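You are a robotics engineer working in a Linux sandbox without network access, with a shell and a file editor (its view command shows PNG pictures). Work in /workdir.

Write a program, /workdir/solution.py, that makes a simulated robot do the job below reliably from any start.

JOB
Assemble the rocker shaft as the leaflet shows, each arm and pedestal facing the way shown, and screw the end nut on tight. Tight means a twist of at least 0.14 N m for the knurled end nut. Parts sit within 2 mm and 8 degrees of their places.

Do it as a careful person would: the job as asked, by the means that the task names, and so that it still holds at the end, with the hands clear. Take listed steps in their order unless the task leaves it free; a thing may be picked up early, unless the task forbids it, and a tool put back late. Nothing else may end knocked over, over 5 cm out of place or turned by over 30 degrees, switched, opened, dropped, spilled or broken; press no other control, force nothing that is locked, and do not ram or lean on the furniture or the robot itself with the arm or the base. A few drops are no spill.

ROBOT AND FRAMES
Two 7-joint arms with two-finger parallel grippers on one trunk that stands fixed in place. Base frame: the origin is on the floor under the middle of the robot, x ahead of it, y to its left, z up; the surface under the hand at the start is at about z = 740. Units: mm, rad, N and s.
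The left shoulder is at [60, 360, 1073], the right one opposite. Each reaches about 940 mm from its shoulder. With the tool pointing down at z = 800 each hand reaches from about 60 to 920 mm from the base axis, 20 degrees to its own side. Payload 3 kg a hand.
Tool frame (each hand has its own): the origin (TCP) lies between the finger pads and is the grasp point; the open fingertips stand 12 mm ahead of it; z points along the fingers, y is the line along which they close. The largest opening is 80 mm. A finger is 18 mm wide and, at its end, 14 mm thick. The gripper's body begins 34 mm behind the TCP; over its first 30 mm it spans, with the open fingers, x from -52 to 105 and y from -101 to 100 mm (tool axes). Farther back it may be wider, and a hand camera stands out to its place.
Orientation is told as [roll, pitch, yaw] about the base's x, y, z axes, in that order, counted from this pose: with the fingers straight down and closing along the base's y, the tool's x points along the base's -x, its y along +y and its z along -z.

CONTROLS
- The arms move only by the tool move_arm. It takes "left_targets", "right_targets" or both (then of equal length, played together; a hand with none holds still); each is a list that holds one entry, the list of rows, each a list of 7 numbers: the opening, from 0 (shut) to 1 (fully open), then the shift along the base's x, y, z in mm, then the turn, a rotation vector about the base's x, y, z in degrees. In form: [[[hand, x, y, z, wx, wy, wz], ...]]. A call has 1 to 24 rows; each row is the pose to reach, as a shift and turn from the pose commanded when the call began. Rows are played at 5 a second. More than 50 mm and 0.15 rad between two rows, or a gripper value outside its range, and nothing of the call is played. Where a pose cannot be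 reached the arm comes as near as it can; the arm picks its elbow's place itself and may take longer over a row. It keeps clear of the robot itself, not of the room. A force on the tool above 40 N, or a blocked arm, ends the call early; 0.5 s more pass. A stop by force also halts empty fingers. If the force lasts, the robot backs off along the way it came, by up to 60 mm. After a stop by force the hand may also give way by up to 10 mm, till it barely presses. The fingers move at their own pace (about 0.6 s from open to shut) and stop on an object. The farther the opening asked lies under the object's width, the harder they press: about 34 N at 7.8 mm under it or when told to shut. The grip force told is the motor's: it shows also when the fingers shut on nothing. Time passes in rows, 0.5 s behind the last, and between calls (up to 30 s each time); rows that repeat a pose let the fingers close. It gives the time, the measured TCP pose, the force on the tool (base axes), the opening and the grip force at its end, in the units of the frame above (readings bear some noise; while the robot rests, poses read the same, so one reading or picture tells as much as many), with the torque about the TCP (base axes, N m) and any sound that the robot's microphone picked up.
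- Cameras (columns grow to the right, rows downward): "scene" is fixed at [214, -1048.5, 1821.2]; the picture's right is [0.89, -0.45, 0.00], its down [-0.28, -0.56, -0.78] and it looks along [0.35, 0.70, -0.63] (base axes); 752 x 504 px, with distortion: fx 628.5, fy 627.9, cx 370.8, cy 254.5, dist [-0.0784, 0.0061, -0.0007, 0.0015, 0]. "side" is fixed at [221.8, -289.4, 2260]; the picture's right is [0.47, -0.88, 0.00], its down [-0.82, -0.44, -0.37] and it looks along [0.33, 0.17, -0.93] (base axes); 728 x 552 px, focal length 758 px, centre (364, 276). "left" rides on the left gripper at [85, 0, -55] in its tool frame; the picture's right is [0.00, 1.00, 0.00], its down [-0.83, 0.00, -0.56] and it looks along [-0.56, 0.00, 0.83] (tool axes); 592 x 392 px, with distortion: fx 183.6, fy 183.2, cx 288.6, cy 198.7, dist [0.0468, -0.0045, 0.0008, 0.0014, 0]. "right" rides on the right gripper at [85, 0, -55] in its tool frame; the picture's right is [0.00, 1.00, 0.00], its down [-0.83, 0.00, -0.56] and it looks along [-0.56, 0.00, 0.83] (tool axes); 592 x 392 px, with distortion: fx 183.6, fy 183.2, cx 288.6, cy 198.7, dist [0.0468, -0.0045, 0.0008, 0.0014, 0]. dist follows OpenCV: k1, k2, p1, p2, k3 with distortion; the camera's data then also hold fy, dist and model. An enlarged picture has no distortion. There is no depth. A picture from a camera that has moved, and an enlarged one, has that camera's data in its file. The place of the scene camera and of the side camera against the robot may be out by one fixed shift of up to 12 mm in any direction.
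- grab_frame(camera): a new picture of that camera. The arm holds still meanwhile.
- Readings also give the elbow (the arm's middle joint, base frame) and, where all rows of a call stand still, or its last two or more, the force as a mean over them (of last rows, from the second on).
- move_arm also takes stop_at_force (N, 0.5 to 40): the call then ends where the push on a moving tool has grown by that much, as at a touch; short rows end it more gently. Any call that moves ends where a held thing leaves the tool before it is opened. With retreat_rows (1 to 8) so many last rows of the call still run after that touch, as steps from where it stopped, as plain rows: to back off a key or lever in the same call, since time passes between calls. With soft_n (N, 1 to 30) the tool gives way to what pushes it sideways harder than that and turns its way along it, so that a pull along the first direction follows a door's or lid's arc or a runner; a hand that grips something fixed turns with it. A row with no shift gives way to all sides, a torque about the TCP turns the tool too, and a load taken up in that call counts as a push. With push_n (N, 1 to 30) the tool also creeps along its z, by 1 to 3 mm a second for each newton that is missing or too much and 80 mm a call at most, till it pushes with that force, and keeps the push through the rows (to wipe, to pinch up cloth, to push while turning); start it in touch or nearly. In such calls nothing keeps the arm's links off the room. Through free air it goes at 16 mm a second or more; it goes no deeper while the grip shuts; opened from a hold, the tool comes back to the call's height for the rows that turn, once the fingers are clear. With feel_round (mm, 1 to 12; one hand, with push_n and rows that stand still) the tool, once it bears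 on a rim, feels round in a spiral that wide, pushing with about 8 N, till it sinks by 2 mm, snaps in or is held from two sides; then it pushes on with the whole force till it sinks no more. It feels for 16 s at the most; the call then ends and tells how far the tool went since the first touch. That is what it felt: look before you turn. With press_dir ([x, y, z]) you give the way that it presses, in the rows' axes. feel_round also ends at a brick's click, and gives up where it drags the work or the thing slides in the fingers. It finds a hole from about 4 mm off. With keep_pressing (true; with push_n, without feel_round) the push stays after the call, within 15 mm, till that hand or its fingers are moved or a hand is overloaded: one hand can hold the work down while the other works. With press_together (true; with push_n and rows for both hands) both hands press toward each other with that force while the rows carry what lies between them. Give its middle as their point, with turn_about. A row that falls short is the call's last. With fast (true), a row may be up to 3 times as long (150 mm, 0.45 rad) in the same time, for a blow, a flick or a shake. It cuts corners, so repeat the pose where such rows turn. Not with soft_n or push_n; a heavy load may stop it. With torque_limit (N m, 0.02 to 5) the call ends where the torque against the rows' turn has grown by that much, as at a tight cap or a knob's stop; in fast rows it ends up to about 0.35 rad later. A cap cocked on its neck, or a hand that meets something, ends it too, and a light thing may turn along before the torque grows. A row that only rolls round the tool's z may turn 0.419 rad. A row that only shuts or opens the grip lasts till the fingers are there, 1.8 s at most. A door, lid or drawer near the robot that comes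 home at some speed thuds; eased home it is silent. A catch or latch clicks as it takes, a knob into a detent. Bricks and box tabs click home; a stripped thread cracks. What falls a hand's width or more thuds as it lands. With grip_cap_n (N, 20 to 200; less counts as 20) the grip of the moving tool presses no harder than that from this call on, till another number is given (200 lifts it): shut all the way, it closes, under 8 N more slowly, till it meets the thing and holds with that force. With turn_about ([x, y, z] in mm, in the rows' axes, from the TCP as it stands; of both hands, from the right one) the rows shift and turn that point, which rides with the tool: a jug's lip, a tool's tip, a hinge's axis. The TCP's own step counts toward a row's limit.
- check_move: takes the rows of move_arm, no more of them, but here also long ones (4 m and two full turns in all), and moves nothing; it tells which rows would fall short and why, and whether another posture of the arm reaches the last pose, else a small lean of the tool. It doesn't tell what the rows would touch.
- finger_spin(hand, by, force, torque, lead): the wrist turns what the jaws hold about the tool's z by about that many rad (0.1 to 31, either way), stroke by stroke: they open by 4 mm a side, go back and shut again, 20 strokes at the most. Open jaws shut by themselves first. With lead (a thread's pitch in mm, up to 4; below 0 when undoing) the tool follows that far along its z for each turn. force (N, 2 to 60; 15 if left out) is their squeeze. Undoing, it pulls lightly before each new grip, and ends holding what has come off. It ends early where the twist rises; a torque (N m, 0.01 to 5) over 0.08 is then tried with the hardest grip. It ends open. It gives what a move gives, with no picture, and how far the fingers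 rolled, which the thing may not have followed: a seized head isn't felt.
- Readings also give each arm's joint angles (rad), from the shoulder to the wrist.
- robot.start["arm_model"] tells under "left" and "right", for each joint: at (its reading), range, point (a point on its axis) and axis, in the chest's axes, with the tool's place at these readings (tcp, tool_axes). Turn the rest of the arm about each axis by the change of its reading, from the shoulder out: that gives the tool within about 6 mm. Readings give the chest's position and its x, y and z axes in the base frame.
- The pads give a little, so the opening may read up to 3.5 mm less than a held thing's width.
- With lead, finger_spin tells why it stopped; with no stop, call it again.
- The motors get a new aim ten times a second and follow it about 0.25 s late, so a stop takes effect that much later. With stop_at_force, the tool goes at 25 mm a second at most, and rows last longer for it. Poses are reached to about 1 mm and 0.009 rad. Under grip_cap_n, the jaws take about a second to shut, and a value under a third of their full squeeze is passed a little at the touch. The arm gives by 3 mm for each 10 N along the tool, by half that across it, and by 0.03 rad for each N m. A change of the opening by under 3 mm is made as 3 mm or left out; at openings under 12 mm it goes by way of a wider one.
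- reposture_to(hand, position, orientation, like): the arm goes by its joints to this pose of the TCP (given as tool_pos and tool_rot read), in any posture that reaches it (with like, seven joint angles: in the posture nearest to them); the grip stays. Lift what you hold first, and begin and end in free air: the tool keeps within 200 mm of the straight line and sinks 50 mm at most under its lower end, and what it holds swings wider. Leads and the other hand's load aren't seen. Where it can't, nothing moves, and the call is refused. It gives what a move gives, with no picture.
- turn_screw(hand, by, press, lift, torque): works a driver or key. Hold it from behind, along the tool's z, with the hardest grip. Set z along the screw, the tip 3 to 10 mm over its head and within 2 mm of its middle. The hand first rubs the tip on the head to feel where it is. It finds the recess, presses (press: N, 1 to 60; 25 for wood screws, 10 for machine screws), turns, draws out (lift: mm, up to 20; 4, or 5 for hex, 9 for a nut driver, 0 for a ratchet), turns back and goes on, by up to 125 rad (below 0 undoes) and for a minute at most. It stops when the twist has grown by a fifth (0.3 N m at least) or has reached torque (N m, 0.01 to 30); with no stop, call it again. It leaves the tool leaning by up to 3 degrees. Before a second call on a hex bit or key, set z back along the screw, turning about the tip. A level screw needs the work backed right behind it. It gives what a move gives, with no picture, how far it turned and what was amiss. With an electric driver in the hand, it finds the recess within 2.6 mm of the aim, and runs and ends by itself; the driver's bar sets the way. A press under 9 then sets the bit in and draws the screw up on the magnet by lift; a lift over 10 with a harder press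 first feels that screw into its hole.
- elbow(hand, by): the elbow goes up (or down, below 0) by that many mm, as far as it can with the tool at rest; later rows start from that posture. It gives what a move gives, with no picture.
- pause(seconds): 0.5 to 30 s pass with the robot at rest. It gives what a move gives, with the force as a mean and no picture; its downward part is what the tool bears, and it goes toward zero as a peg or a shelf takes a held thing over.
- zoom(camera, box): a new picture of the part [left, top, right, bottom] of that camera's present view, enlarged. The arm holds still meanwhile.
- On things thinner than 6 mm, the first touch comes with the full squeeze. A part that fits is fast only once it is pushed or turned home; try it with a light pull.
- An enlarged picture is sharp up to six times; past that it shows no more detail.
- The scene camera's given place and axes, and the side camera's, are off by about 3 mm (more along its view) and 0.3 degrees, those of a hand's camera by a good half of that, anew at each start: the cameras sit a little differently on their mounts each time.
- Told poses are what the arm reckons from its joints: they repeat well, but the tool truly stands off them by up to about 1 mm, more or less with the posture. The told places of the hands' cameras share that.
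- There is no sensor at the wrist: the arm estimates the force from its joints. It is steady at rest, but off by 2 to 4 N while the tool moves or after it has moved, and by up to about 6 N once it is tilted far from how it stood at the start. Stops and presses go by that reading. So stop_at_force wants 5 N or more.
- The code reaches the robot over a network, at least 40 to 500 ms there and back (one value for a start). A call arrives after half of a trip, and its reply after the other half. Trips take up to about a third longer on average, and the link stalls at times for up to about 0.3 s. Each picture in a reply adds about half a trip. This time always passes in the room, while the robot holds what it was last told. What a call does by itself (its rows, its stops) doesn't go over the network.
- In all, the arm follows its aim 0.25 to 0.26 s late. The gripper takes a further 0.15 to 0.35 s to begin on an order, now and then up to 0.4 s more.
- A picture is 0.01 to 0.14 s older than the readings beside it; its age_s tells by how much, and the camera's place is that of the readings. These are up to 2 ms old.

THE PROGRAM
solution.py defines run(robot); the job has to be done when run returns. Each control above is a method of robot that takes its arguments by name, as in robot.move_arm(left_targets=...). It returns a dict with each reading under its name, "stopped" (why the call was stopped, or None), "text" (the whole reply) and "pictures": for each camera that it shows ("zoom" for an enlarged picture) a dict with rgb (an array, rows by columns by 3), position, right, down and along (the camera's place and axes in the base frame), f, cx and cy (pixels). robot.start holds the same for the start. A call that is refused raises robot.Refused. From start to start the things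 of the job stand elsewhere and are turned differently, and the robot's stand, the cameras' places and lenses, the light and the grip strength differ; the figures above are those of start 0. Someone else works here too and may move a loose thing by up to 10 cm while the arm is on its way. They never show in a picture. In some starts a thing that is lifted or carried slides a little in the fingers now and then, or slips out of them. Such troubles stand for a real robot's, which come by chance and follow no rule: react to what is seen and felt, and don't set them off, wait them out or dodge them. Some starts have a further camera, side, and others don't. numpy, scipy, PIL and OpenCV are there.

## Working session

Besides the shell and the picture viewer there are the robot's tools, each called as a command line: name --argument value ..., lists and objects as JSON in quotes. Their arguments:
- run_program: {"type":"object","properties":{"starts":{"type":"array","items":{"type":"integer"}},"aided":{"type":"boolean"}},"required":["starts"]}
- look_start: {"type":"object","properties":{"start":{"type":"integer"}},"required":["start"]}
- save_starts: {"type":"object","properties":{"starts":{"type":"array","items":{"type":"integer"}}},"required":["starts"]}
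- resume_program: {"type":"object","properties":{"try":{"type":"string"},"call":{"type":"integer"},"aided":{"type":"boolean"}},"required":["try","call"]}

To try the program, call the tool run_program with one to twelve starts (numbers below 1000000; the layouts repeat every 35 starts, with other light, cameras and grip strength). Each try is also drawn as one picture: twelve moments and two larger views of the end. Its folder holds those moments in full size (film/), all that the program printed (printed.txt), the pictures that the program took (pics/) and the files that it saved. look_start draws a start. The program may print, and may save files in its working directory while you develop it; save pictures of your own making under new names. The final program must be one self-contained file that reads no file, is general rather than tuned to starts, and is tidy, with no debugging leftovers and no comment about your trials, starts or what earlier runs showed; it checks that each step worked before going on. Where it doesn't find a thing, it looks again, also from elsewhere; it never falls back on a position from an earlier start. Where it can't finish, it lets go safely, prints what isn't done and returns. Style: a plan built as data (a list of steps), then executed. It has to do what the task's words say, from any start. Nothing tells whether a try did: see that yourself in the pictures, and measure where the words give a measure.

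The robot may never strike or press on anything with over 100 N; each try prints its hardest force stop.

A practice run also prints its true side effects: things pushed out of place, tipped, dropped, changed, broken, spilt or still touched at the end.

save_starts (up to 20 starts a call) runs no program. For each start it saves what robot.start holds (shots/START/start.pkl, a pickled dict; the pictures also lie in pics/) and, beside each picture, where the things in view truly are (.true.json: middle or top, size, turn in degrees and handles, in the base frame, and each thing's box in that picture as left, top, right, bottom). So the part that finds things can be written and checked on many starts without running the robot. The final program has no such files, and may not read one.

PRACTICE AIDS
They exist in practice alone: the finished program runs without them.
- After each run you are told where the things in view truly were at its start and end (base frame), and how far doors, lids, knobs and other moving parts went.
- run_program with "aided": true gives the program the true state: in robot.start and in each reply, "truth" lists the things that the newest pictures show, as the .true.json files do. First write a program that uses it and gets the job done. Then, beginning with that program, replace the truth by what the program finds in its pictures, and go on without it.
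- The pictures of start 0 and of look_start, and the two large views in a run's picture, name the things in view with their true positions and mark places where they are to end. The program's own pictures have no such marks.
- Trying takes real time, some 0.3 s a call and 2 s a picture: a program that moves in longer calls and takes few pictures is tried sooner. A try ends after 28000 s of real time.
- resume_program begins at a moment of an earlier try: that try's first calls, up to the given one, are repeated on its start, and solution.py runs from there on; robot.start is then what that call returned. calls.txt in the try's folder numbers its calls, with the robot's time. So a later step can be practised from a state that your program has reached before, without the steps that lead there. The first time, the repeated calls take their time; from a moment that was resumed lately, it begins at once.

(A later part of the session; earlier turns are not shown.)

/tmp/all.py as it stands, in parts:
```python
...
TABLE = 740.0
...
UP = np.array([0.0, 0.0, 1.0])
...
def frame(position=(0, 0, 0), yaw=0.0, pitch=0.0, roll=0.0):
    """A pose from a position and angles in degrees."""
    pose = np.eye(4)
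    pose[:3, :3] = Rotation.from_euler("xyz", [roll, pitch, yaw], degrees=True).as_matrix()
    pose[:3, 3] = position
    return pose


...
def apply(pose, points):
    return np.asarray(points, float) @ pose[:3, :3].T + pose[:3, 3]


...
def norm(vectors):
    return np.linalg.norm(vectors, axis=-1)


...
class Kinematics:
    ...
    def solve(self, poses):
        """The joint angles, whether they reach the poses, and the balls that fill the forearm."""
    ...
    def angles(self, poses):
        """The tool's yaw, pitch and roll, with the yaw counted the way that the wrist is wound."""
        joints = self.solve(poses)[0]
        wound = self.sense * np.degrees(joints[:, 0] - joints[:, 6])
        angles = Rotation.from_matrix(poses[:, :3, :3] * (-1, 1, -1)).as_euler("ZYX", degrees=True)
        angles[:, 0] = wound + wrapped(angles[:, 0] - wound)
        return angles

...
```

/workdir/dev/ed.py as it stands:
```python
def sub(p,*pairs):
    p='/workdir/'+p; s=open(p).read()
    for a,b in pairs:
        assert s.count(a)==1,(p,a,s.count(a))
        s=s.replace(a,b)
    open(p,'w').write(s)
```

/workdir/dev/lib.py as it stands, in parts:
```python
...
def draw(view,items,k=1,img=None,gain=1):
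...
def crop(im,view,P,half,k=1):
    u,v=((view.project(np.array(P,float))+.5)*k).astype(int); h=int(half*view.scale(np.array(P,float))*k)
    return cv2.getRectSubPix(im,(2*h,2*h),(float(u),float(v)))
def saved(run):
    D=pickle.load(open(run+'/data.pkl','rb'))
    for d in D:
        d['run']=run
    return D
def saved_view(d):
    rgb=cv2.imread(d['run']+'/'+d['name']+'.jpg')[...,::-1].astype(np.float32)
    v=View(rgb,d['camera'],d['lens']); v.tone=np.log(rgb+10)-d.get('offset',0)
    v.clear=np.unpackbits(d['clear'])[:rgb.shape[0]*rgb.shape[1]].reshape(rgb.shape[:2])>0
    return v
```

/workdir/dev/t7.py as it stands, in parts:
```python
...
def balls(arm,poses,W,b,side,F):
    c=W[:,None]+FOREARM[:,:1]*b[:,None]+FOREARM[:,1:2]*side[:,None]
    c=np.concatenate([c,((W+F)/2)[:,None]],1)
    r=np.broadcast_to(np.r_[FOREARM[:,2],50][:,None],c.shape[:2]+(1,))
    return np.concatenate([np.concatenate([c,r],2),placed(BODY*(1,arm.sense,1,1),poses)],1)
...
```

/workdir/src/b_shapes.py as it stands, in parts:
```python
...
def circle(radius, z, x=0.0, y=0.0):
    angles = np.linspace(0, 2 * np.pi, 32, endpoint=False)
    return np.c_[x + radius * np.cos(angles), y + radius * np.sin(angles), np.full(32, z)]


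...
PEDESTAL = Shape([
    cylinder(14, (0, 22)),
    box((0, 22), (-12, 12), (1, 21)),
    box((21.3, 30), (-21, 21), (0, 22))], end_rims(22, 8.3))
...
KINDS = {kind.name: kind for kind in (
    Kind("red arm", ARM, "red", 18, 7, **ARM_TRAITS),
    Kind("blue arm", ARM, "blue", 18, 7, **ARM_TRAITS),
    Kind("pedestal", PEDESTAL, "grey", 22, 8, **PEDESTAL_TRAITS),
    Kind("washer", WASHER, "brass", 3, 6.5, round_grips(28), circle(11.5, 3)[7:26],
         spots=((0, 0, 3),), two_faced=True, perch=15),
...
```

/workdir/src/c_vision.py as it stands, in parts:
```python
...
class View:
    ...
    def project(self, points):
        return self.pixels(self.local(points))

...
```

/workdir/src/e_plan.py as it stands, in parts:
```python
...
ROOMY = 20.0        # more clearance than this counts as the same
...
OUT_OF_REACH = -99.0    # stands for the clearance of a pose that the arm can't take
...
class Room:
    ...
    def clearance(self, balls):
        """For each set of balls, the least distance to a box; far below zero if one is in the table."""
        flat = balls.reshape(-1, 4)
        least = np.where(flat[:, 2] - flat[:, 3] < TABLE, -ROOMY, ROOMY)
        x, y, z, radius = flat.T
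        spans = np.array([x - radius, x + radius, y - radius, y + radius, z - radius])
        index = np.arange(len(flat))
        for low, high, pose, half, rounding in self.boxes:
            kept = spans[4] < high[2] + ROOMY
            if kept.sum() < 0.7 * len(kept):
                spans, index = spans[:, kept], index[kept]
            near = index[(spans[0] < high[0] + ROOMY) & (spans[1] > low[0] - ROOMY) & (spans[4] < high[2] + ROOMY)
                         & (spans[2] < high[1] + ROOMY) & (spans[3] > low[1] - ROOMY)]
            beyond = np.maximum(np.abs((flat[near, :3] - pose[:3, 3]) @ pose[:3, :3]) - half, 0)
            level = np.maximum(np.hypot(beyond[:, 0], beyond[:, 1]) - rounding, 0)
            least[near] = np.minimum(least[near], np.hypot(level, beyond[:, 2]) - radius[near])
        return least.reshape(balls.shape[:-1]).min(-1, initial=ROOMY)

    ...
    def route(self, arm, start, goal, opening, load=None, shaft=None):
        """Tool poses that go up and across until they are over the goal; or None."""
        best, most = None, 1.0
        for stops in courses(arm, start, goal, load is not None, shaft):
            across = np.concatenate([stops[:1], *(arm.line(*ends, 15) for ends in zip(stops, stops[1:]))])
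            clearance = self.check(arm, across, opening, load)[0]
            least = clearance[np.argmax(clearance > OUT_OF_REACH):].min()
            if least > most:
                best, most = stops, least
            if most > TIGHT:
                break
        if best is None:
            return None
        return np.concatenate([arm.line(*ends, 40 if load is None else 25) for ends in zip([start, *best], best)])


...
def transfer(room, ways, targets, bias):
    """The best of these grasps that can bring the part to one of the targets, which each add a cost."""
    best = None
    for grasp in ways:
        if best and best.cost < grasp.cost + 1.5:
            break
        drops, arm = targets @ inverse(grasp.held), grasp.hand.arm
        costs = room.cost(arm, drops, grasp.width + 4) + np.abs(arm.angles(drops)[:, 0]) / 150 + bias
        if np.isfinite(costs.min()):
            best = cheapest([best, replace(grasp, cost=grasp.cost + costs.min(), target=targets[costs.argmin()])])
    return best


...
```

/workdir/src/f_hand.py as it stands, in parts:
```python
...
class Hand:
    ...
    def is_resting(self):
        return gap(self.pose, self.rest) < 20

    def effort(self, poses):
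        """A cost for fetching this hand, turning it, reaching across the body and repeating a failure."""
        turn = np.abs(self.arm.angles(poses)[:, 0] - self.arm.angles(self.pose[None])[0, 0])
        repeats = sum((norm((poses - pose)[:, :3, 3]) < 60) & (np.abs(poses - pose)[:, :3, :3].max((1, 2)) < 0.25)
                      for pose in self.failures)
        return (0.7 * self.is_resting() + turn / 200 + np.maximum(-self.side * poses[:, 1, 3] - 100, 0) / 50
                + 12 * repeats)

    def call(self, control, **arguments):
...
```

```bash
cd /workdir && cat src/g_job.py
```

```text
# ----------------------------------------------------------------------------------------- job

WORKTOP = (280, 1100, -620, 620)
VANTAGES = ((520, 240, 1120), (470, 150, 1170), (580, 330, 1120))    # of the left hand; the right one mirrors them


def around(point, reach):
    return point[0] - reach, point[0] + reach, point[1] - reach, point[1] + reach


class Job:
    """What is known of the table, and the things that the robot does there."""

    def __init__(self, robot, names):
        self.hands = [Hand(robot, name) for name in HANDS]
        self.wanted = [KINDS[name] for name in names]
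        self.vantages = itertools.cycle(VANTAGES)
        self.stand = None
        self.cards, self.pegs = [], []
        self.loose, self.stack = [], []
        self.fresh = []         # the parts that the last close look showed
        self.touched = None     # the part that was handled last
        self.disturbed = set()  # the kinds of which a part may have been upset
        self.clues = []         # places where a part went astray
        self.near_shaft = False  # whether the next part may be on the shaft already

    # --- knowing where things are

    def fixtures(self):
        return [(TOWER, self.stand), (BOLTS, self.stand), *self.cards,
                *((part.kind.shape, part.pose) for part in self.stack)]

    def room(self, without=None, extras=()):
        return Room([(PLATE, self.stand), *self.fixtures(), *extras, *((PEG, pose) for pose in self.pegs),
                     *((part.kind.shape, part.pose) for part in self.loose if part is not without)])

    def known(self, kind):
        return [part for part in self.loose if part.kind is kind]

    def knows_all(self):
        needed = self.wanted[len(self.stack):]
        return all(len(self.known(kind)) >= needed.count(kind) for kind in needed)

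    def note(self, view, keep=lambda part: True):
        """Takes in what a view from above shows of the loose parts, and gives those that it shows."""
        for shape, pose in self.fixtures():
            view.hide(shape, pose, 3 * view.table_scale())
        level_out(view)
        found, bare = find_parts(view, self.stand, self.disturbed)
        found = [part for part in found if keep(part)]

        def is_gone(part):
            middle = apply(part.pose, circle(9, part.kind.height / 2))
            return (sample(bare, view.project(middle)[None]).mean() > 0.7
                    or any(norm(part.place() - new.place()) < 21 for new in found))

        self.loose = [part for part in self.loose if not is_gone(part)] + found
        for part in filter(Part.is_perched, found):
            self.pegs = [peg for peg in self.pegs if gap(peg, part.pose) > 35] + [part.pose]
        return found

    def look_over(self, point):
        """Looks at the table round a point from high up, wherever a hand can get a view of it."""
        room = self.room()
        spots = point + np.array([(0, 0, 0), (-70, 0, 0), (0, -90, 0), (0, 90, 0)])
        views = (cheapest(lookout(room, hand, spot, (1000, 1050)) for hand in self.hands) for spot in spots)
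        place = next(filter(None, views), None)
        if place:
            self.travel(place.hand, place.pose)
            self.note(place.hand.overlook(around(point, 220), 1.6),
                      lambda part: np.abs(part.place() - point).max() < 175)

    def search(self, is_found):
        """Looks over the table from place after place until what is missing has been found."""
        near = list(apply(self.stand, ((110, -60, 0), (110, 60, 0), (30, -150, 0), (30, 150, 0))))
        wide = list(grid((560, 380, 780), (0, -250, 250, -480, 480), (TABLE,)))
        clues, self.clues = self.clues, []
        places = sorted(near + wide, key=lambda place: norm(place - clues[-1])) if clues else near + wide
        for point in clues + places:
            if not is_found():
                self.look_over(point)

    def look_before(self, way):
        """Looks closely at a part, if it can be done from over the place where the hand will touch it."""
        hand, point, room = way.hand, way.part.place(), self.room()
        hand.opening = way.opening
        poses = np.array([shifted(way.pose, lift * UP) for lift in (60, 90, 130, 180, 240)])
        good = room.shows(poses @ hand.mount, point) & (room.check(hand.arm, poses, way.opening)[0] > TIGHT)
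        place = Lookout(0, hand, poses[good][0]) if good.any() else lookout(room, hand, point, (880, 940, 1000))
        place = place or cheapest(lookout(room, other, point, (940, 1000, 1050)) for other in self.hands)
        self.fresh = []
        if place:
            self.travel(place.hand, place.pose)
            self.fresh = self.note(place.hand.overlook(around(point, 100), 2.5),
                                   lambda part: norm(part.place() - point) < 55)
        self.loose = [part for part in self.loose if part is not way.part]
        if not any(part.kind is way.part.kind for part in self.fresh):
            self.look_over(point)

    def stand_view(self, hand, yaw=0):
        """A view of the whole shaft from before it."""
        self.travel(hand, self.stand @ frame(yaw=yaw) @ tool_frame((-75, 0, SAFE_Z - TABLE)))
        return hand.close_up(apply(self.stand, box((-45, 45), (-65, 65), (20, TIP + 20))))

    def height_on_shaft(self, kind):
        """How far above its seat a part of this kind sits on the shaft; None if there is none."""
        hand = min(self.hands, key=lambda hand: gap(hand.pose, self.stand))
        heights, shares = heights_on_shaft(self.stand_view(hand), kind, self.stand, self.seat())
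        self.shares = shares
        return 0 if shares[0] > 0.5 else None

    # --- moving about

    def travel(self, hand, goal, to_shaft=False):
        """Brings a hand to a pose by a clear route, with the other hand out of the way."""
        for other in self.hands:
            if other is not hand and goal is not hand.rest and not other.is_resting():
                self.travel(other, other.rest)
        room = self.room()
        load = hand.load and load_balls(hand.load.kind.shape, hand.load.pose)
        opening = max(hand.opening, hand.width)
        route = room.route(hand.arm, hand.pose, goal, opening, load, self.stand if to_shaft else None)
        if route is None:
            raise Trouble(f"the {hand.name} hand has no clear route")
        for leg in (route, hand.arm.line(route[-1], goal, 30)):
            tight = room.check(hand.arm, leg, opening, load)[0] < TIGHT
            for poses in np.split(np.arange(len(leg)), np.flatnonzero(np.diff(tight)) + 1):
                hand.follow(leg[poses], **({"stop_at_force": 15} if tight[poses[0]] else {}))
            if leg is route and not hand.load and hand.pose[2, 3] > SAFE_Z - 5:
                hand.lift_elbow()

    # --- choosing what to do

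    def seat(self):
        """The height of the next seat on the shaft."""
        return FIRST_SEAT + sum(part.kind.height for part in self.stack)

    def to_shaft(self, room, part):
        """The best grasp that brings a part straight to the shaft; or None."""
        if not part.is_upright():
            return None
        is_nut = part.kind.shape is NUT
        heights = [TIP] if is_nut else [z for z in (168, 172, 175, 178) if z > self.seat() + 1] or [self.seat() + 5]
        yaw, z = grid((0,) if part.kind.facing else range(0, 360, 30), heights).T
        targets = np.array([self.stand @ frame((0, 0, height), turn) for turn, height in zip(yaw, z)])
        return cheapest(transfer(room, grasps(room, hand, part, (0,) if is_nut else PITCHES), targets,
                                 (z - z.min()) / 5) for hand in self.hands)

    def free_places(self, part):
        """Places on the open table before the stand where a part can be set down."""
        middle = apply(self.stand, (-190, 0, 0))
        points = grid(range(420, int(middle[0]) + 70, 20), range(-400, 401, 20), (TABLE,))
        taken = np.array([other.pose for other in self.loose if other is not part] + self.pegs + [self.stand])
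        crowding = np.maximum(110 - norm((points[:, None] - taken[:, :3, 3])[..., :2]).min(1), 0)
        costs = crowding / 5 + norm(points - middle) / 200
        return np.unique([points[np.argmin(costs + np.maximum(side * points[:, 1], 0) / 50)] for side in (-1, 0, 1)], axis=0)

    def spare_poses(self, part):
        """Poses at the free places, in which the part lies as it does now."""
        rest = part.kind.resting(part.pose)
        return np.array([frame(place, yaw) @ rest for place in self.free_places(part) for yaw in range(0, 360, 30)])

    def aside(self, room, part):
        """The best grasp that brings a part out to the open table and, if it can, onto its feet; or None."""
        targets, bias = self.spare_poses(part), 0
        if not part.is_upright():
            righting = cheapest(tumble(room, hand, part, self.free_places(part)) for hand in self.hands)
            if righting:
                return righting
            bias = 8 * np.abs(targets[:, 0, 1 if part.kind.shape is ARM else 2])
        return cheapest(transfer(room, grasps(room, hand, part, rough=True), targets, bias) for hand in self.hands)

    def remedy(self, stuck):
        """The best next thing to do about parts that are hard to take; or None."""
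        room = self.room()
        tip = cheapest(push_over(self.room(part), self.hands, part) for part in stuck if part.is_on_edge())
        lift = tip or cheapest(self.aside(room, part) for part in stuck)
        if lift and (lift.cost < EASY + 3 or not lift.part.is_upright()):
            return lift
        neighbours = [part for part in self.loose if part not in stuck and not part.is_perched()
                      and part.pose[0, 3] > self.stand[0, 3] - 30 and min(gap(part.pose, it.pose) for it in stuck) < 130]
        return (cheapest(self.aside(room, part) for part in neighbours)
                or cheapest([lift and replace(lift, cost=lift.cost - 3),
                             *(best_slide(self.room(part), self.hands, part) for part in stuck if len(part.spots()))]))

    def confirmed(self, choose):
        """The way that choose() gives once its part has just been seen from close by."""
        self.fresh = []
        for _ in range(8):
            way = choose()
            if way is None or way.part in self.fresh:
                return way
            self.look_before(way)
        raise Trouble("the part is not where it was seen")

    # --- handling

    def take(self, grasp):
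        hand, part = grasp.hand, grasp.part
        hand.opening = grasp.opening
        self.travel(hand, shifted(grasp.pose, 30 * UP))
        self.touched = part
        stopped = hand.feel(shifted(grasp.pose, -6 * part.is_thin() * UP), 8 if part.is_thin() else 10)
        if stopped and hand.pose[2, 3] > grasp.pose[2, 3] - part.is_thin():
            raise Trouble(f"the fingers met something on their way to the {part.kind.name}")
        held = shifted(grasp.held, (hand.pose - grasp.pose)[2, 3] * part.is_thin() * UP)
        hand.jaws(0)
        if abs(hand.width + 1 - grasp.width) > 4:
            hand.jaws(grasp.opening)
            raise Trouble(f"the jaws did not shut on the {part.kind.name}")
        self.loose.remove(part)
        hand.load = Part(part.kind, held)
        hand.follow(hand.arm.line(hand.pose, shifted(grasp.pose, 30 * UP), 5), stop_at_force=15)

    def look_at_load(self, hand):
        """Finds how the part truly sits in the fingers."""
        shape = hand.load.kind.shape.moved(hand.load.pose)
        view = hand.close_up(apply(hand.pose, np.vstack([shape.corners(frame(shift)) for shift in box(*[(-6, 6)] * 3)])))
        pose, share = fit([view], shape, hand.pose, (1.5, 0.3, 1.5, 1, 4, 3))
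        if share > 0.4:
            hand.load.pose = inverse(hand.pose) @ pose @ hand.load.pose

    def let_go(self, hand):
        hand.load = None
        hand.jaws(hand.width + 6)

    def set_down(self, hand, target):
        kind, drop = hand.load.kind, target @ inverse(hand.load.pose)
        self.travel(hand, shifted(drop, 25 * UP))
        hand.feel(shifted(drop, -1.5 * UP), 7)
        if hand.pose[2, 3] > drop[2, 3] + 8:
            raise Trouble(f"the {kind.name} did not reach the table")
        self.let_go(hand)
        hand.jaws(hand.width + 12)
        self.touched = Part(kind, target)
        self.loose.append(self.touched)
        hand.go(shifted(hand.pose, 40 * UP), 10)
        if not self.touched.is_upright():
            self.look_over(self.touched.place())

    def slide(self, way):
        hand = way.hand
        hand.opening = way.opening
        self.travel(hand, shifted(way.pose, 15 * UP))
        self.touched = way.part
        touched = hand.feel(shifted(way.pose, -5 * UP), 7)
        if hand.pose[2, 3] > way.pose[2, 3] + 7:
            raise Trouble(f"the hand met something on its way to the {way.part.kind.name}")
        start = shifted(hand.pose, -1.5 * bool(touched) * UP)
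        hand.play([start, *hand.arm.line(start, shifted(start, way.shift), 4)],
                  stop_at_force=28 if way.part.is_on_edge() else 16)
        way.part.pose = shifted(way.part.pose, (hand.pose - start)[:3, 3] * (1, 1, 0))
        hand.feel(shifted(hand.pose, 15 * UP), 15)

    def carry_out(self, way):
        if isinstance(way, Slide):
            self.slide(way)
        else:
            self.take(way)
            self.set_down(way.hand, way.target)

    def pick_up(self, kind):
        """Takes a part of this kind so that it can go on the shaft, first making room if need be."""
        def choose():
            self.search(self.knows_all if self.clues else lambda: self.known(kind))
            if not self.known(kind):
                self.disturbed.add(kind)
                raise Trouble(f"no {kind.name} is to be seen")
            room = self.room()
            direct = cheapest(self.to_shaft(room, part) for part in self.known(kind))
            if direct and (direct.cost < EASY + 6 or direct.part.is_perched() or patience == 0):
                return direct
            return self.remedy([part for part in self.known(kind) if not part.is_perched()]) or direct

        for patience in range(6, -1, -1):
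            way = self.confirmed(choose)
            if way is None:
                break
            if isinstance(way, Grasp) and gap(way.target, self.stand) < 1:
                self.take(way)
                return way
            self.carry_out(way)
        raise Trouble(f"the {kind.name} lies where no hand can take it")

    def lower_on_shaft(self, hand, target, enough):
        """Lowers the held part over the shaft, at least until its lower end is at that height."""
        def height():
            return (hand.pose @ hand.load.pose)[2, 3] - TABLE

        above = self.stand @ frame((0, 0, TIP + 10), heading(inverse(self.stand) @ target))
        self.near_shaft = True
        self.travel(hand, above @ inverse(hand.load.pose), to_shaft=True)
        for _ in range(3):
            self.look_at_load(hand)
            hand.go(above @ inverse(hand.load.pose), 5)
            for turn in (0, 3, -3, 6, -6):
                if turn:
                    hand.feel(shifted(hand.pose, 2 * UP))
                    hand.feel(raised(target, TABLE + height()) @ frame(yaw=turn) @ inverse(hand.load.pose))
                stopped = hand.feel(target @ frame(yaw=turn) @ inverse(hand.load.pose))
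                if not (stopped and hand.load.kind.facing and target[2, 3] - TABLE + 1.5 < height() < enough):
                    break
            if height() < enough:
                return
            hand.go(raised(hand.pose, hand.pose[2, 3] + TIP + 10 - height()), 5)
        raise Trouble(f"the {hand.load.kind.name} does not go on the shaft")

    def add_to_stack(self, kind):
        self.stack.append(Part(kind, self.stand @ frame((0, 0, self.seat()))))
        self.near_shaft, self.touched, self.clues = False, None, []

    # --- the steps of the plan

    def survey(self):
        """Finds the stand, the cards and the parts."""
        vantage, views = next(self.vantages), []
        for hand in self.hands:
            hand.opening = OPEN
            hand.go(tool_frame(np.multiply(vantage, (1, hand.side, 1))))
        for hand in self.hands:
            hand.calibrate()
            views.append(hand.overlook(WORKTOP, 1.2))
            hand.learn_table(views[-1])
        self.stand = find_stand(views)
        if self.stand is None:
            raise Trouble("the stand is not to be seen")
        for view in views:
            view.hide(TOWER, self.stand, 3)
        poses = [find_card(views, card, self.stand) for card in CARDS]
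        self.cards = [(card.bulk(), pose) for card, pose in zip(CARDS, poses) if pose is not None]
        for view in views:
            self.note(view)
        views = [self.stand_view(hand, -35 * hand.side) for hand in self.hands]
        self.stand, _ = fit(views, STAND, self.stand, (3, 3, 0, 0, 0, 1))
        self.search(self.knows_all)

    def make_room(self):
        """Brings out the parts that lie too close behind the stand, while the shaft is still bare."""
        def choose():
            if self.clues:
                self.search(self.knows_all)
            room = self.room(extras=[(ARM, self.stand @ frame((0, 0, z))) for z in (37, 125)])
            behind = [part for part in self.loose if part.pose[0, 3] > self.stand[0, 3] + 30 and not part.is_perched()]
            ways = [self.to_shaft(room, part) for part in behind]
            stuck = [part for part, way in zip(behind, ways) if way is None or way.cost > EASY + 3]
            return self.remedy(stuck) if stuck else None

        for _ in range(15):
            way = self.confirmed(choose)
            if way is None:
                return
            self.carry_out(way)

    def thread(self, name):
        """Puts a part over the shaft and lets it slide down to its seat."""
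        kind = KINDS[name]
        height = self.height_on_shaft(kind) if self.near_shaft else None
        if height is None:
            self.near_shaft = False
            grasp = self.pick_up(kind)
            hand = grasp.hand
            self.lower_on_shaft(hand, grasp.target, max(SHOULDER - 3, self.seat() + 8))
            self.let_go(hand)
            hand.go(raised(hand.pose, SAFE_Z - 20), 15)
            height = self.height_on_shaft(kind)
        self.add_to_stack(kind)

    def screw_on(self, name):
        """Sets the nut on the shaft's end and turns it until it is tight."""
        kind = KINDS[name]
        grasp = self.pick_up(kind)
        hand = grasp.hand
        self.lower_on_shaft(hand, shifted(grasp.target, -12 * UP), TIP - 3)
        held, hand.load = hand.load.pose, None
        for _ in range(6):
            stopped = hand.call("finger_spin", hand=hand.name, by=25, force=15, torque=0.24, lead=1.5)
            if stopped:
                break
        print("nut at", (hand.pose @ held)[2, 3])
        hand.opening = hand.width
        hand.go(raised(hand.pose, SAFE_Z - 20), 15)
        self.height_on_shaft(kind)
        self.add_to_stack(kind)

    def withdraw(self):
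        for hand in self.hands:
            self.travel(hand, hand.rest)

    def recover(self, trouble):
        """After a mishap: lifts the hands clear, sets down what they hold and notes what is in doubt."""
        if self.touched:
            self.disturbed.add(self.touched.kind)
        if isinstance(trouble, Slip):
            self.clues.append(trouble.place)
        for hand in self.hands:
            if hand.pose[2, 3] < SAFE_Z - 10:
                hand.feel(shifted(hand.pose, 15 * UP), 20)
                hand.play(hand.arm.line(hand.pose, raised(hand.pose, SAFE_Z), 20), stop_at_force=20)
        for hand in self.hands:
            if hand.load:
                targets = self.spare_poses(Part(hand.load.kind, self.touched.pose))
                drops = targets @ inverse(hand.load.pose)
                costs = self.room().cost(hand.arm, raised(drops, TABLE + 15), hand.width + 18) + hand.effort(drops)
                self.set_down(hand, targets[costs.argmin()])


# ---------------------------------------------------------------------------------------- plan

STACK = ["washer", "red arm", "pedestal", "blue arm", "washer", "spring",
         "washer", "blue arm", "pedestal", "red arm", "washer"]
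PLAN = [
    (Job.survey,),
    (Job.make_room,),
    *((Job.thread, name) for name in STACK),
    (Job.screw_on, "end nut"),
    (Job.withdraw,)]
ATTEMPTS = 6


def attempt(job, action, *arguments):
    """Tries a step until it has worked, mending what went wrong in between; tells whether it did."""
    trouble = None
    for _ in range(ATTEMPTS):
        try:
            if trouble:
                job.recover(trouble)
            action(job, *arguments)
            return True
        except Trouble as error:
            print(action.__name__, *arguments, "-", error)
            trouble = error
    return False


def run(robot):
    job = Job(robot, STACK + ["end nut"])
    for number, step in enumerate(PLAN):
        if not attempt(job, *step):
            attempt(job, Job.recover, None)
            if job.stand is not None:
                attempt(job, Job.withdraw)
            print("Not done:", ", ".join(" ".join([action.__name__, *names]) for action, *names in PLAN[number:]))
            return
    print("Done: the rocker shaft is assembled and its nut is tight.")
```

```bash
cd /workdir && cat dev/hook.py dev/sim.py dev/lib.py dev/t32.py dev/ed.py dev/fake.py dev/world.py dev/build.py
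```

```text
# ---- dev hooks: log to log.txt, keep data for offline work
import pickle as _pk, time as _tm, traceback as _tb
_CAP=1400; _LOG=open('log.txt','w'); _S={'t':0,'truth':{},'n':0,'calls':0}; _DATA=[]
_NAME={'shaft washer':'washer','red rocker arm':'red arm','blue rocker arm':'blue arm','shaft pedestal':'pedestal','spacer spring':'spring','knurled end nut':'end nut'}
def _log(*a): print('%4.0f c%d'%(_S['t'],_S['calls']),*a,file=_LOG,flush=True)
def _p(T):
    a=Rotation.from_matrix(T[:3,:3]*((-1,1,-1) if T[2,2]<-0.05 else 1)).as_euler('ZYX',degrees=True)
    return '(%.1f,%.1f,%.1f|%.0f,%.0f,%.0f)'%(*T[:3,3],*a)
def _truth():
    out=[]
    for t in _S['truth']:
        if t['name'] in _NAME:
            k=_NAME[t['name']]; o={'red arm':(6.3,2.2),'blue arm':(6.3,2.2),'pedestal':(0,-8)}.get(k,(0,0)); a=np.radians(t['yaw'])
            c=np.array(t['centre'][:2])+[o[0]*np.cos(a)-o[1]*np.sin(a),o[0]*np.sin(a)+o[1]*np.cos(a)]
            out.append((k,frame((*c,t['foot_top_z'][0]),t['yaw']+90)))
    return out
class _R:
    def __init__(s,r): s.r=r; s.start=r.start; s.Refused=r.Refused
    def __getattr__(s,n):
        def f(**k):
            _S['calls']+=1
            if _S['calls']>_CAP: raise RuntimeError('call cap')
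            r=getattr(s.r,n)(**k); _S['t']=r.get('t',_S['t']); _S['last']=r
            if n=='zoom':
                T=r.get('truth') or []; _S['truth']=T['things'] if isinstance(T,dict) else T; _S['seen']=_S.get('seen',[])+list(_S['truth'])
            if r['stopped']: _log('   stop:',n,r['stopped'][:90],*[(h[0],np.round(r[h+'_tool_pos'],1).tolist(),r.get(h+'_force')) for h in HANDS if h+'_targets' in k or k.get('hand')==h])
            if n in('finger_spin','reposture_to'): _log('  ',n,[l[:200] for l in r['text'].split('\n') if not l.startswith(('left','right','chest','t:'))])
            for l in r['text'].split('\n'):
                if 'sound' in l or 'thud' in l or 'crack' in l: _log('   heard:',l[:120])
            return r
        return f
def _wrap(cls,name,before=None,after=None):
    f=getattr(cls,name)
    def g(s,*a,**k):
        if before: before(s,*a,**k)
        r=f(s,*a,**k)
        if after: after(r,s,*a,**k)
        return r
    g.__name__=name; setattr(cls,name,g)
def _cmp(p):
    _S['truth']=_S.get('seen',[]); T=_truth()
    if not T: return ''
    k,q=min(T,key=lambda x:gap(x[1],p.pose)); e=(p.pose-q)[:3,3]
    return 'err(%.1f,%.1f,%.0f|%.0f)%s'%(*e,wrapped(heading(p.pose)-heading(q))*p.kind.facing,'' if k==p.kind.name else ' IS '+k)
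def _save(tag,view,**k):
    _S['n']+=1; n='v%03d_%s'%(_S['n'],tag)
    cv2.imwrite(n+'.jpg',(np.exp(view.tone+(4.45 if view.tone.mean()<2 else 0))-10).clip(0,255).astype(np.uint8)[...,::-1],[cv2.IMWRITE_JPEG_QUALITY,96])
    _DATA.append(dict(name=n,offset=4.45,camera=view.camera,lens=view.lens,clear=np.packbits(view.clear),truth=[t for t in _S.get('seen',[])],**k)); return n
def _noted(r,s,v,*a,**k):
    _log('  saw',_S['v'],*[f'{p.kind.name}{_p(p.pose)}{"" if p.is_upright() else "UPSET%d"%tilt(p.pose)}{_cmp(p)}' for p in r]); _S['seen']=[]
def _pre_note(s,v,*a,**k): _S['v']=_save('top',v,stand=s.stand,cards=[c[1] for c in s.cards],stack=[(p.kind.name,p.pose) for p in s.stack])
_wrap(Job,'note',_pre_note,_noted)
_wrap(Job,'take',lambda s,g:_log('TAKE',g.part.kind.name,g.hand.name,_p(g.pose),'open',g.opening,'cost %.1f'%g.cost,'to',_p(g.target@inverse(g.held))),lambda r,s,g:_log('  width',g.hand.width))
_wrap(Job,'slide',lambda s,w:_log('SLIDE',w.part.kind.name,w.hand.name,_p(w.pose),w.shift.round(),'cost %.1f clear %.0f'%(w.cost,s.room(w.part).check(w.hand.arm,w.pose[None],80)[0][0])))
_wrap(Job,'look_over',lambda s,p:_log('look_over',np.round(p)))
_wrap(Job,'recover',lambda s,t:_log('RECOVER',[_p(h.pose) for h in s.hands]))
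def _pre_load(s,h): _S['held']=h.load.pose.copy()
def _post_load(r,s,h):
    d=difference(np.eye(4),h.load.pose@inverse(_S['held']))
    _log('  load',_save('load',_S['close'],tool=h.pose,held=_S['held'],kind=h.load.kind.name,stand=s.stand),d[:3].round(1),np.degrees(d[3:]).round(1),'share %.2f'%_S['share'])
_wrap(Job,'look_at_load',_pre_load,_post_load)
_wrap(Hand,'close_up',None,lambda r,*a:_S.update(close=r))
_wrap(Job,'let_go',lambda s,h:_log('  let go',_p(h.pose),_p(h.pose@h.load.pose),'F',_S['last'].get(h.name+'_force')))
_wrap(Job,'stand_view',None,lambda r,s,h,*a:_S.update(sv=_save('stand',r,stand=s.stand,stack=[(p.kind.name,p.pose) for p in s.stack])))
_wrap(Job,'height_on_shaft',None,lambda r,s,k:_log('  seat',_S['sv'],k.name,r,np.round(s.shares[:24:3],1)))
_fit=fit
def fit(*a):
    r=_fit(*a); _S['share']=r[1]; return r
_wrap(Job,'make_room',lambda s:_log('stand',_p(s.stand),'cards',[_p(c[1]) for c in s.cards],len(s.loose)))
PLAN=[(getattr(Job,a.__name__),*r) for a,*r in PLAN]
_run=run; _print=print
def print(*a,**k):
    if 'file' not in k: _log('PRINT',*a); a=[str(x)[:150] for x in a]
    _print(*a,**k)
def run(robot):
    t=_tm.time()
    try: _run(_R(robot))
    finally: _pk.dump(_DATA,open('data.pkl','wb')); _print('real %.0f s'%(_tm.time()-t))
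"""Offline run of the real Job on a world without physics: checks planning only."""
from fake import *
import traceback
from multiprocessing import Pool
G={}
def P(T):
    a=Rotation.from_matrix(T[:3,:3]*((-1,1,-1) if T[2,2]<-0.05 else 1)).as_euler('ZYX',degrees=True)
    return '(%.0f,%.0f,%.0f|%.0f,%.0f,%.0f)'%(*(T[:3,3]-np.r_[G['job'].stand[:2,3],0]),*a)
def log(*a): G['log'].append(' '.join(map(str,a)))
def play(s,poses,**o):
    poses=np.array(poses); job=G['job']; G['calls']+=1
    if G['calls']>900: raise RuntimeError('cap')
    room=Room([(PLATE,job.stand),*job.fixtures()])
    c=room.check(s.arm,poses,max(s.opening,s.width) if not s.load and s.opening else s.width)[0]
    c=c[(poses[:,2,3]>790)|(c<-50)|(c>-19)]
    if len(c) and c.min()<G['limit']: log('   ! clearance %.0f'%c.min(),s.name,P(poses[-1]),o); G['worst']=min(G['worst'],c.min())
    s.pose=poses[-1]; s.width=s.opening if s.opening>0 else G['width']-1
Hand.play=play; Hand.lift_elbow=lambda s:None; Hand.call=lambda s,c,**k:'the twist rose'
Hand.overlook=lambda s,area,scale:area
Hand.close_up=lambda s,p:None
def note(s,area,keep=lambda p:True):
    found=[]
    for p in list(s.loose):
        x,y=p.place()[:2]
        if area[0]<x<area[1] and area[2]<y<area[3] and keep(p):
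            q=Part(p.kind,shifted(p.pose,np.r_[G['rng'].normal(0,0.4,2),0])); s.loose.remove(p); s.loose.append(q); found.append(q)
    return found
Job.note=note
Job.look_at_load=lambda s,h:None
def wrap(name,f):
    g=getattr(Job,name)
    def h(s,*a,**k): f(s,*a,**k); return g(s,*a,**k)
    h.__name__=name; setattr(Job,name,h)
def on_take(s,g):
    G['width']=g.width; aside=gap(g.target,s.stand)>1; G['aside']+=aside
    c=s.room().check(g.hand.arm,g.pose[None],g.opening)[0][0]; c2=s.room().check(g.hand.arm,(g.target@inverse(g.held))[None],g.width+4)[0][0]
    log('ASIDE' if aside else 'take',g.part.kind.name,g.hand.name,P(g.pose),'cost %.1f clear %.0f %.0f'%(g.cost,c,c2),P(g.target@inverse(g.held)))
def on_slide(s,w):
    G['slides']+=1; c=s.room(w.part).check(w.hand.arm,np.array([shifted(w.pose,f*w.shift) for f in np.linspace(0,1,12)]),w.opening)[0].min(); G['sl'].append(round(c))
    log('SLIDE',w.part.kind.name,P(w.part.pose),w.hand.name,P(w.pose),w.shift.round(),'cost %.1f clear %.0f'%(w.cost,c))
wrap('take',on_take); wrap('slide',on_slide)
def patch():
    if hasattr(Job,'height_on_shaft'):
        def hs(s,kind):
            hand=min(s.hands,key=lambda hand:gap(hand.pose,s.stand)); s.stand_view(hand); return 0
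        Job.height_on_shaft=hs
if os.path.exists('/workdir/dev/simpatch.py'): exec(open('/workdir/dev/simpatch.py').read())
else: patch()
def print(*a,**k):
    if 'job' in G: log('PRINT',*a); G['trouble']+=not str(a[0]).startswith('nut')
import lib; lib.print=print
def one(arg):
    l,seed=arg if isinstance(arg,tuple) else (arg,0)
    job=fake(l); G.update(job=job,log=[],calls=0,aside=0,slides=0,trouble=0,worst=9,limit=0,sl=[],rng=np.random.default_rng(l+100*seed)); t=time.process_time(); ok=True
    if 'prepare' in globals(): prepare(job,seed)
    try:
        for a,*r in PLAN[1:]:
            if not attempt(job,getattr(Job,a.__name__),*r): ok=False; break
    except Exception as e: log(traceback.format_exc()); ok=False
    open(f'/tmp/sim_{l}_{seed}.txt','w').write('\n'.join(G['log'])+'\n')
    return f"L{l}/{seed} {'ok' if ok else 'FAIL'} aside {G['aside']} slides {G['sl']} troubles {G['trouble']} worst {G['worst']:.0f} calls {G['calls']} cpu {time.process_time()-t:.0f}"
if __name__=='__main__':
    L=[tuple(map(int,a.split('/'))) if '/' in a else int(a) for a in sys.argv[1:]] or range(35)
    with Pool(2) as p:
        for r in p.imap(one,L): sys.stdout.write(r+'\n'); sys.stdout.flush()
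import glob,json,sys,time,pickle,os
sys.path.insert(0,'/workdir/dev')
def source(upto='z'):
    return '\n\n'.join(open(f).read() for f in sorted(glob.glob('/workdir/src/*.py')) if os.path.basename(f)[0]<=upto)
open('/tmp/all.py','w').write(source())
exec(compile(source(),'/tmp/all.py','exec'))
from sheet import sheet
from PIL import Image
def loadpic(p):
    d=json.load(open(p+'.json'))
    d['rgb']=np.array(Image.open(p+'.png').convert('RGB'))
    return d
def cam_of(d):
    c=np.eye(4); c[:3]=np.transpose([d[k] for k in ('right','down','along','position')]); return c
def lens_of(d): return np.array([[d['f'],0,d['cx']],[0,d['f'],d['cy']],[0,0,1.]])
def view_of(d):
    v=View(d['rgb'],cam_of(d),lens_of(d)); return v
def rgb_of(view): return (np.exp(view.tone+(4.45 if view.tone.mean()<2 else 0))-10).clip(0,255).astype(np.uint8)
def draw(view,items,k=1,img=None,gain=1):
    im=rgb_of(view) if img is None else img
    im=(im*float(gain)).clip(0,255).astype(np.uint8)
    im=cv2.resize(im,None,fx=k,fy=k,interpolation=cv2.INTER_CUBIC)
    for it in items:
        shape,pose=it[:2]; col=it[2] if len(it)>2 else (0,255,0)
        p,n=outline(view,shape,pose,4/k)
        for u,v in (view.project(apply(pose,p))+0.5)*k-0.5: cv2.circle(im,(int(round(u)),int(round(v))),0 if k<2 else 1,col,-1)
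    return im
def crop(im,view,P,half,k=1):
    u,v=((view.project(np.array(P,float))+.5)*k).astype(int); h=int(half*view.scale(np.array(P,float))*k)
    return cv2.getRectSubPix(im,(2*h,2*h),(float(u),float(v)))
def saved(run):
    D=pickle.load(open(run+'/data.pkl','rb'))
    for d in D:
        d['run']=run
    return D
def saved_view(d):
    rgb=cv2.imread(d['run']+'/'+d['name']+'.jpg')[...,::-1].astype(np.float32)
    v=View(rgb,d['camera'],d['lens']); v.tone=np.log(rgb+10)-d.get('offset',0)
    v.clear=np.unpackbits(d['clear'])[:rgb.shape[0]*rgb.shape[1]].reshape(rgb.shape[:2])>0
    return v
from t18 import *
import collections
rows=collections.defaultdict(list); errs=[]; ims=[]
for run in sorted(glob.glob('../runs/'+sys.argv[1])):
    D=[d for d in saved(run) if d['name'][5:]=='stand'][2:]
    for d in D:
        v=saved_view(d); st=d['stand']; n=len(d['stack']); names=STACK+['end nut']; seat=FIRST_SEAT+sum(KINDS[k].height for k,p in d['stack'])
        T=[t for t in d['truth'] if t['name'] in NAME and norm(np.array(t['centre'][:2])-st[:2,3])<15 and t['centre'][2]<942]
        if n>=12: continue
        k=KINDS[names[n]]; mine=[t for t in T if NAME[t['name']]==k.name and t['centre'][2]>740+seat-1]
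        p=find_on_shaft(v,k,st,seat); sh=find_on_shaft.shares
        rows[k.name,bool(mine)].append(round(float(sh[0] if mine else sh.max()),1))
        if mine and (p is None or abs(p.pose[2,3]-740-seat)>2 or abs(heading(p.pose))>8): print(run[-3:],d['name'],k.name,mine[-1]['centre'],mine[-1]['yaw']+90,mine[-1]['tilt'],p and (p.pose[:3,3].round(1),round(heading(p.pose)),round(tilt(p.pose))))
        if mine and n<11:
            k2=KINDS[names[n+1]]; find_on_shaft(v,k2,st,seat+k.height); rows[k2.name,False].append(round(float(find_on_shaft.shares.max()),1))
        if n>=10:
            stack=[Part(KINDS[k],p) for k,p in d['stack']]+[Part(k,st@frame((0,0,seat)))]; r=[]
            for q in stack[::-1]:
                if q.kind.shape is ARM:
                    q.pose=find_turn(v,q); t=[t for t in T if abs(t['centre'][2]-q.pose[2,3]-9)<4]
                    r.append((round(heading(q.pose),1),t and t[-1]['yaw']+90))
                v.hide(q.kind.shape,q.pose,1)
            print(run[-3:],d['name'],r)
for k,r in sorted(rows.items()): print(k,sorted(r)[:14] if k[1] else sorted(r)[-14:])
def sub(p,*pairs):
    p='/workdir/'+p; s=open(p).read()
    for a,b in pairs:
        assert s.count(a)==1,(p,a,s.count(a))
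        s=s.replace(a,b)
    open(p,'w').write(s)
from world import *
class FakeRobot:
    class Refused(Exception): pass
    def __init__(s,l): s.start=pickle.load(open(f'/workdir/shots/{l}/start.pkl','rb'))
def fake(l):
    H,stand,cards,P=world(l); job=Job(FakeRobot(l),STACK+['end nut']); job.stand=stand; job.cards=cards; job.loose=P
    job.pegs=[p.pose for p in P if p.kind.perch]
    for h in job.hands: h.pose=h.rest
    return job
def ang(h,T): return h.arm.angles(T[None])[0].round().astype(int).tolist()
from t5 import *
CP=pickle.load(open('/workdir/dev/cards.pkl','rb')); CP2=pickle.load(open('/workdir/dev/cards2.pkl','rb'))
def world(l):
    st=pickle.load(open(f'/workdir/shots/{l}/start.pkl','rb'))
    H=[NS(name=h,arm=Kinematics(st['arm_model'][h],st['chest position']),mount=M,effort=lambda p:0) for h in HANDS]
    stand=frame((*ST[l],740)); P=[Part(KINDS[k],frame(c,y)) for k,c,y in truth.true_parts(l)]
    x,y,w=CP[l][0]
    cards=[(CARDS[0].bulk(),CP2[l][0] if l in CP2 else frame((x-6,y,740),w,29.4)),(CARDS[1].bulk(),frame((ST[l][0]+175.5,ST[l][1]-264.5,740),0,20.8))]
    return H,stand,cards,P
import glob,os,sys
fs=sorted(glob.glob('/workdir/src/*.py'))
s='\n'.join(open(f).read().rstrip('\n')+'\n' for f in fs)
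for e in sys.argv[1:]: s+='\n\n'+open(e).read()
open('/workdir/solution.py','w').write(s)
```

```bash
cd /workdir && ls runs | tail -15 && grep -h -A0 "finger_spin\|nut at" runs/017_start10[5-8]/log.txt | cut -c1-420 | head -30; sed -n 1,60p runs/017_start106/log.txt | cut -c1-220
```

```text
016_start92
016_start98
017_start105
017_start106
017_start107
017_start108
017_start109
017_start110
017_start111
017_start112
017_start113
017_start114
017_start115
017_start116
018_start0
 599 c368    finger_spin ['fingers rolled: 17.104', 'strokes: 6']
 661 c369    finger_spin ['fingers rolled: 15.708', 'strokes: 6']
 706 c370    stop: finger_spin the twist at the wrist rose to the torque asked for ('r', [770.1, -78.6, 944.9], [0.1, 1.3, 0.1])
 706 c370    finger_spin ['fingers rolled: 4.782', 'strokes: 5', 'stopped: the twist at the wrist rose to the torque asked for']
 706 c370 PRINT nut at 927.0652717629645
   2 c28   saw v001_top red arm(776.3,252.5,740.0|-16,0,-0)err(-0.9,1.2,0|2) red arm(686.8,204.1,740.0|-137,0,0)err(-0.3,1.0,-0|0) blue arm(637.7,15.6,740.0|-73,-0,0)err(1.1,0.5,0|-0) blue arm(532.7,25.3,740.0|161,0,0)er
   2 c28   saw v002_top red arm(685.6,205.4,740.0|-137,-0,-0) red arm(776.6,253.5,740.0|-18,-0,0) blue arm(635.9,17.2,740.0|-73,0,0) blue arm(531.2,28.0,740.0|161,0,-0) washer(831.0,-271.8,755.0|0,0,0) washer(815.3,-210.
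  16 c30    reposture_to []
  21 c33    reposture_to []
  28 c37    reposture_to []
  34 c40    reposture_to []
  35 c42 stand (770.4,-79.3,740.0|0,-0,-0) cards ['(921.1,222.0,740.0|-2,29,0)', '(946.0,-343.2,740.0|0,21,0)'] 12
  40 c48   saw v005_top washer(759.1,-224.8,755.0|0,0,-0)err(0.1,1.2,-0|-0)
  40 c48 TAKE washer right (759.1,-224.8,763.0|24,0,0) open 44.0 cost 4.9 to (770.4,-79.3,916.0|-6,-0,-0)
  49 c53   width 26.9
  52 c54    stop: move_arm stopped in row 10 (right hand): the held thing left the tool; the commanded pose is now th ('r', [760.2, -204.0, 994.6], [0.7, 0.6, -1.1])
  52 c54    heard: heard: thud
  52 c54 PRINT thread washer - the washer slipped from the fingers
  52 c54 RECOVER ['(399.5,519.6,1099.4|-0,-0,0)', '(760.2,-204.0,994.6|20,0,0)']
  55 c57   seat v006_stand washer None [0. 0. 0. 0. 0. 0. 0. 0.]
  55 c57 look_over [ 760. -204.  740.]
  58 c65   saw v007_top washer(758.0,-224.6,755.0|-0,0,-0)err(-0.0,1.4,-0|-0) washer(774.1,-287.1,755.0|-0,0,0)err(-0.9,0.9,-0|-0) washer(832.3,-272.1,755.0|0,0,0)err(-0.7,0.9,-0|-0) washer(816.6,-210.0,755.0|0,-0,-0)err
  64 c71   saw v008_top washer(775.0,-286.9,755.0|-0,0,0)err(0.0,1.1,0|-0)
  64 c71 TAKE washer right (775.0,-286.9,763.0|-0,0,0) open 44.0 cost 4.9 to (770.4,-79.3,916.0|0,-0,-0)
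  73 c76   width 26.9
  80 c80   load v009_load [-0.7  0.  -0.6] [-0.  -0.2 -0. ] share 0.97
  84 c82   let go (769.6,-79.1,915.1|0,0,0) (770.3,-79.1,907.7|0,-0,0) F [0.5, 0.5, 0.3]
  86 c83    heard: heard: thud
  90 c87   seat v010_stand washer 0 [1.  1.  0.7 0.5 0.4 0.3 0.2 0.2]
  96 c89    reposture_to []
 103 c92    reposture_to []
 105 c97   saw v011_top red arm(777.0,252.9,740.0|-17,0,-0)err(-0.2,1.6,-0|1)
 105 c97 TAKE red arm left (776.9,255.0,757.2|-89,-18,-0) open 42.0 cost 10.5 to (769.7,-77.2,929.2|-72,-18,0)
 115 c102   width 25.5
 122 c106   load v012_load [-0.9  0.1 -0.4] [ 0.5 -0.4  0.9] share 0.94
 126 c108   let go (769.5,-76.8,928.8|-71,-18,0) (770.6,-79.6,912.2|0,0,-0) F [-3.6, 1.2, 0.4]
 128 c109    heard: heard: thud
 135 c112    reposture_to []
 136 c114   seat v013_stand red arm 0 [1.  1.  0.9 0.6 0.3 0.1 0.  0. ]
 142 c116    reposture_to []
 151 c120    reposture_to []
 153 c125   saw v014_top pedestal(656.3,-150.2,740.0|117,0,0)err(-0.3,0.9,-0|-0)
 153 c125 TAKE pedestal right (656.3,-150.2,759.0|117,0,0) open 44.0 cost 4.8 to (770.4,-79.3,927.0|0,-0,-0)
 163 c130   width 27.5
 171 c134   load v015_load [-1.2 -0.  -0. ] [0.1 2.4 0.8] share 0.96
 175 c136   let go (769.2,-78.8,927.1|1,-3,0) (770.5,-78.7,908.2|0,-0,0) F [1.5, 3.3, 0.0]
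 177 c137    heard: heard: thud
 181 c140    reposture_to []
 182 c142   seat v016_stand pedestal 0 [0.9 0.9 0.6 0.5 0.4 0.4 0.5 0.5]
 187 c148   saw v017_top blue arm(636.8,16.1,740.0|-73,-0,0)err(0.1,1.1,0|-0)
 187 c148 TAKE blue arm right (636.8,16.1,756.0|17,0,0) open 42.0 cost 6.5 to (770.4,-79.3,931.0|90,0,-0)
 197 c153   width 25.3
 205 c157   load v018_load [ 0.5 -0.1 -1.6] [ 0.1 -0.6 -0.3] share 0.87
 209 c159   let go (770.1,-78.4,929.2|90,1,0) (770.2,-78.9,914.8|1,0,-0) F [0.7, 2.0, -0.6]
 211 c160    heard: heard: thud
 218 c164   seat v019_stand blue arm None [0.3 0.2 0.  0.1 0.1 0.1 0.  0. ]
 223 c170   saw v020_top washer(833.2,-272.0,755.0|-0,0,0)err(0.2,1.0,0|-0)
 223 c170 TAKE washer right (833.2,-272.0,763.0|-0,0,0) open 44.0 cost 4.9 to (770.4,-79.3,916.0|0,-0,-0)
 232 c175   width 27.0
 238 c178   load v021_load [-0.7  0.  -0.7] [-0.  -0.2 -0.1] share 0.97
 242 c180   let go (769.8,-79.3,915.0|1,0,-0) (770.5,-79.3,907.7|1,0,0) F [0.7, 2.6, 0.8]
 248 c185   seat v022_stand washer 0 [1.  1.  0.5 0.3 0.3 0.2 0.1 0. ]
 253 c187    reposture_to []
 260 c190    reposture_to []
 262 c195   saw v023_top spring(785.6,57.7,739.7|-0,-0,0)err(0.6,1.7,-0|0)
```

```bash
cd /workdir/dev && cat > /tmp/p1.py <<'EOF'
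import sys; sys.path.insert(0,'/workdir/dev')
from ed import sub
sub('src/e_plan.py',
('''        """For each set of balls, the least distance to a box; far below zero if one is in the table."""
        flat = balls.reshape(-1, 4)
        least = np.where(flat[:, 2] - flat[:, 3] < TABLE, -ROOMY, ROOMY)
        x, y, z, radius = flat.T
''','''        """For each set of balls, the least distance to anything. Small balls may skim the table."""
        flat = balls.reshape(-1, 4)
        x, y, z, radius = flat.T
        least = np.clip((z - radius - TABLE) * np.where(radius > 5, 1, 1e3), -ROOMY, ROOMY)
'''),
('''        best, most = None, 1.0
''','''        best, most, astray = None, 1.0, not arm.solve(start[None])[1][0]
'''),
('clearance[np.argmax(clearance > OUT_OF_REACH):].min()','clearance[astray * np.argmax(clearance > OUT_OF_REACH):].min()'),
('''np.abs(arm.angles(drops)[:, 0]) / 150 + bias
''','''np.abs(arm.angles(drops)[:, 0]) / 150 + bias
        costs += grasp.hand.reluctance(drops)
'''))
sub('src/f_hand.py',
('''        """A cost for fetching this hand, turning it, reaching across the body and repeating a failure."""
        turn = np.abs(self.arm.angles(poses)[:, 0] - self.arm.angles(self.pose[None])[0, 0])
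        repeats = sum((norm((poses - pose)[:, :3, 3]) < 60) & (np.abs(poses - pose)[:, :3, :3].max((1, 2)) < 0.25)
                      for pose in self.failures)
        return (0.7 * self.is_resting() + turn / 200 + np.maximum(-self.side * poses[:, 1, 3] - 100, 0) / 50
                + 12 * repeats)
''','''        """A cost for fetching this hand, turning it and reaching across the body."""
        turn = np.abs(self.arm.angles(poses)[:, 0] - self.arm.angles(self.pose[None])[0, 0])
        across = np.maximum(-self.side * poses[:, 1, 3] - 100, 0)
        return 0.7 * self.is_resting() + turn / 200 + across / 50 + self.reluctance(poses)

    def reluctance(self, poses):
        """A cost for being near a pose that has failed."""
        return sum(6 * ((norm((poses - pose)[:, :3, 3]) < 35) & (np.abs(poses - pose)[:, :3, :3].max((1, 2)) < 0.25))
                   for pose in self.failures)
'''))
EOF
python3 /tmp/p1.py; python3 - <<'EOF'
import sys; sys.path.insert(0,'/workdir/dev')
from t18 import *
ims=[]
for run in sorted(glob.glob('/workdir/runs/017_*'))[:8]:
    D=[d for d in saved(run) if d['name'][5:]=='stand'][2:]
    for d in D:
        if len(d['stack'])==2:
            v=saved_view(d); st=d['stand']; seat=55
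            im=draw(v,[(PEDESTAL,st@frame((0,0,seat)))],3)
            for p in apply(st,KINDS['pedestal'].probes+seat*UP):
                u,w=(v.project(p)+.5)*3; cv2.circle(im,(int(u),int(w)),2,(255,0,0),-1)
            ims.append(cv2.resize(crop(im,v,apply(st,(0,0,seat+11)),45,3),(380,380))); break
Image.fromarray(np.vstack([np.hstack(ims[:4]),np.hstack((ims+ims)[4:8])])).save('/tmp/a.png')
EOF
```

```text
(no output)
```

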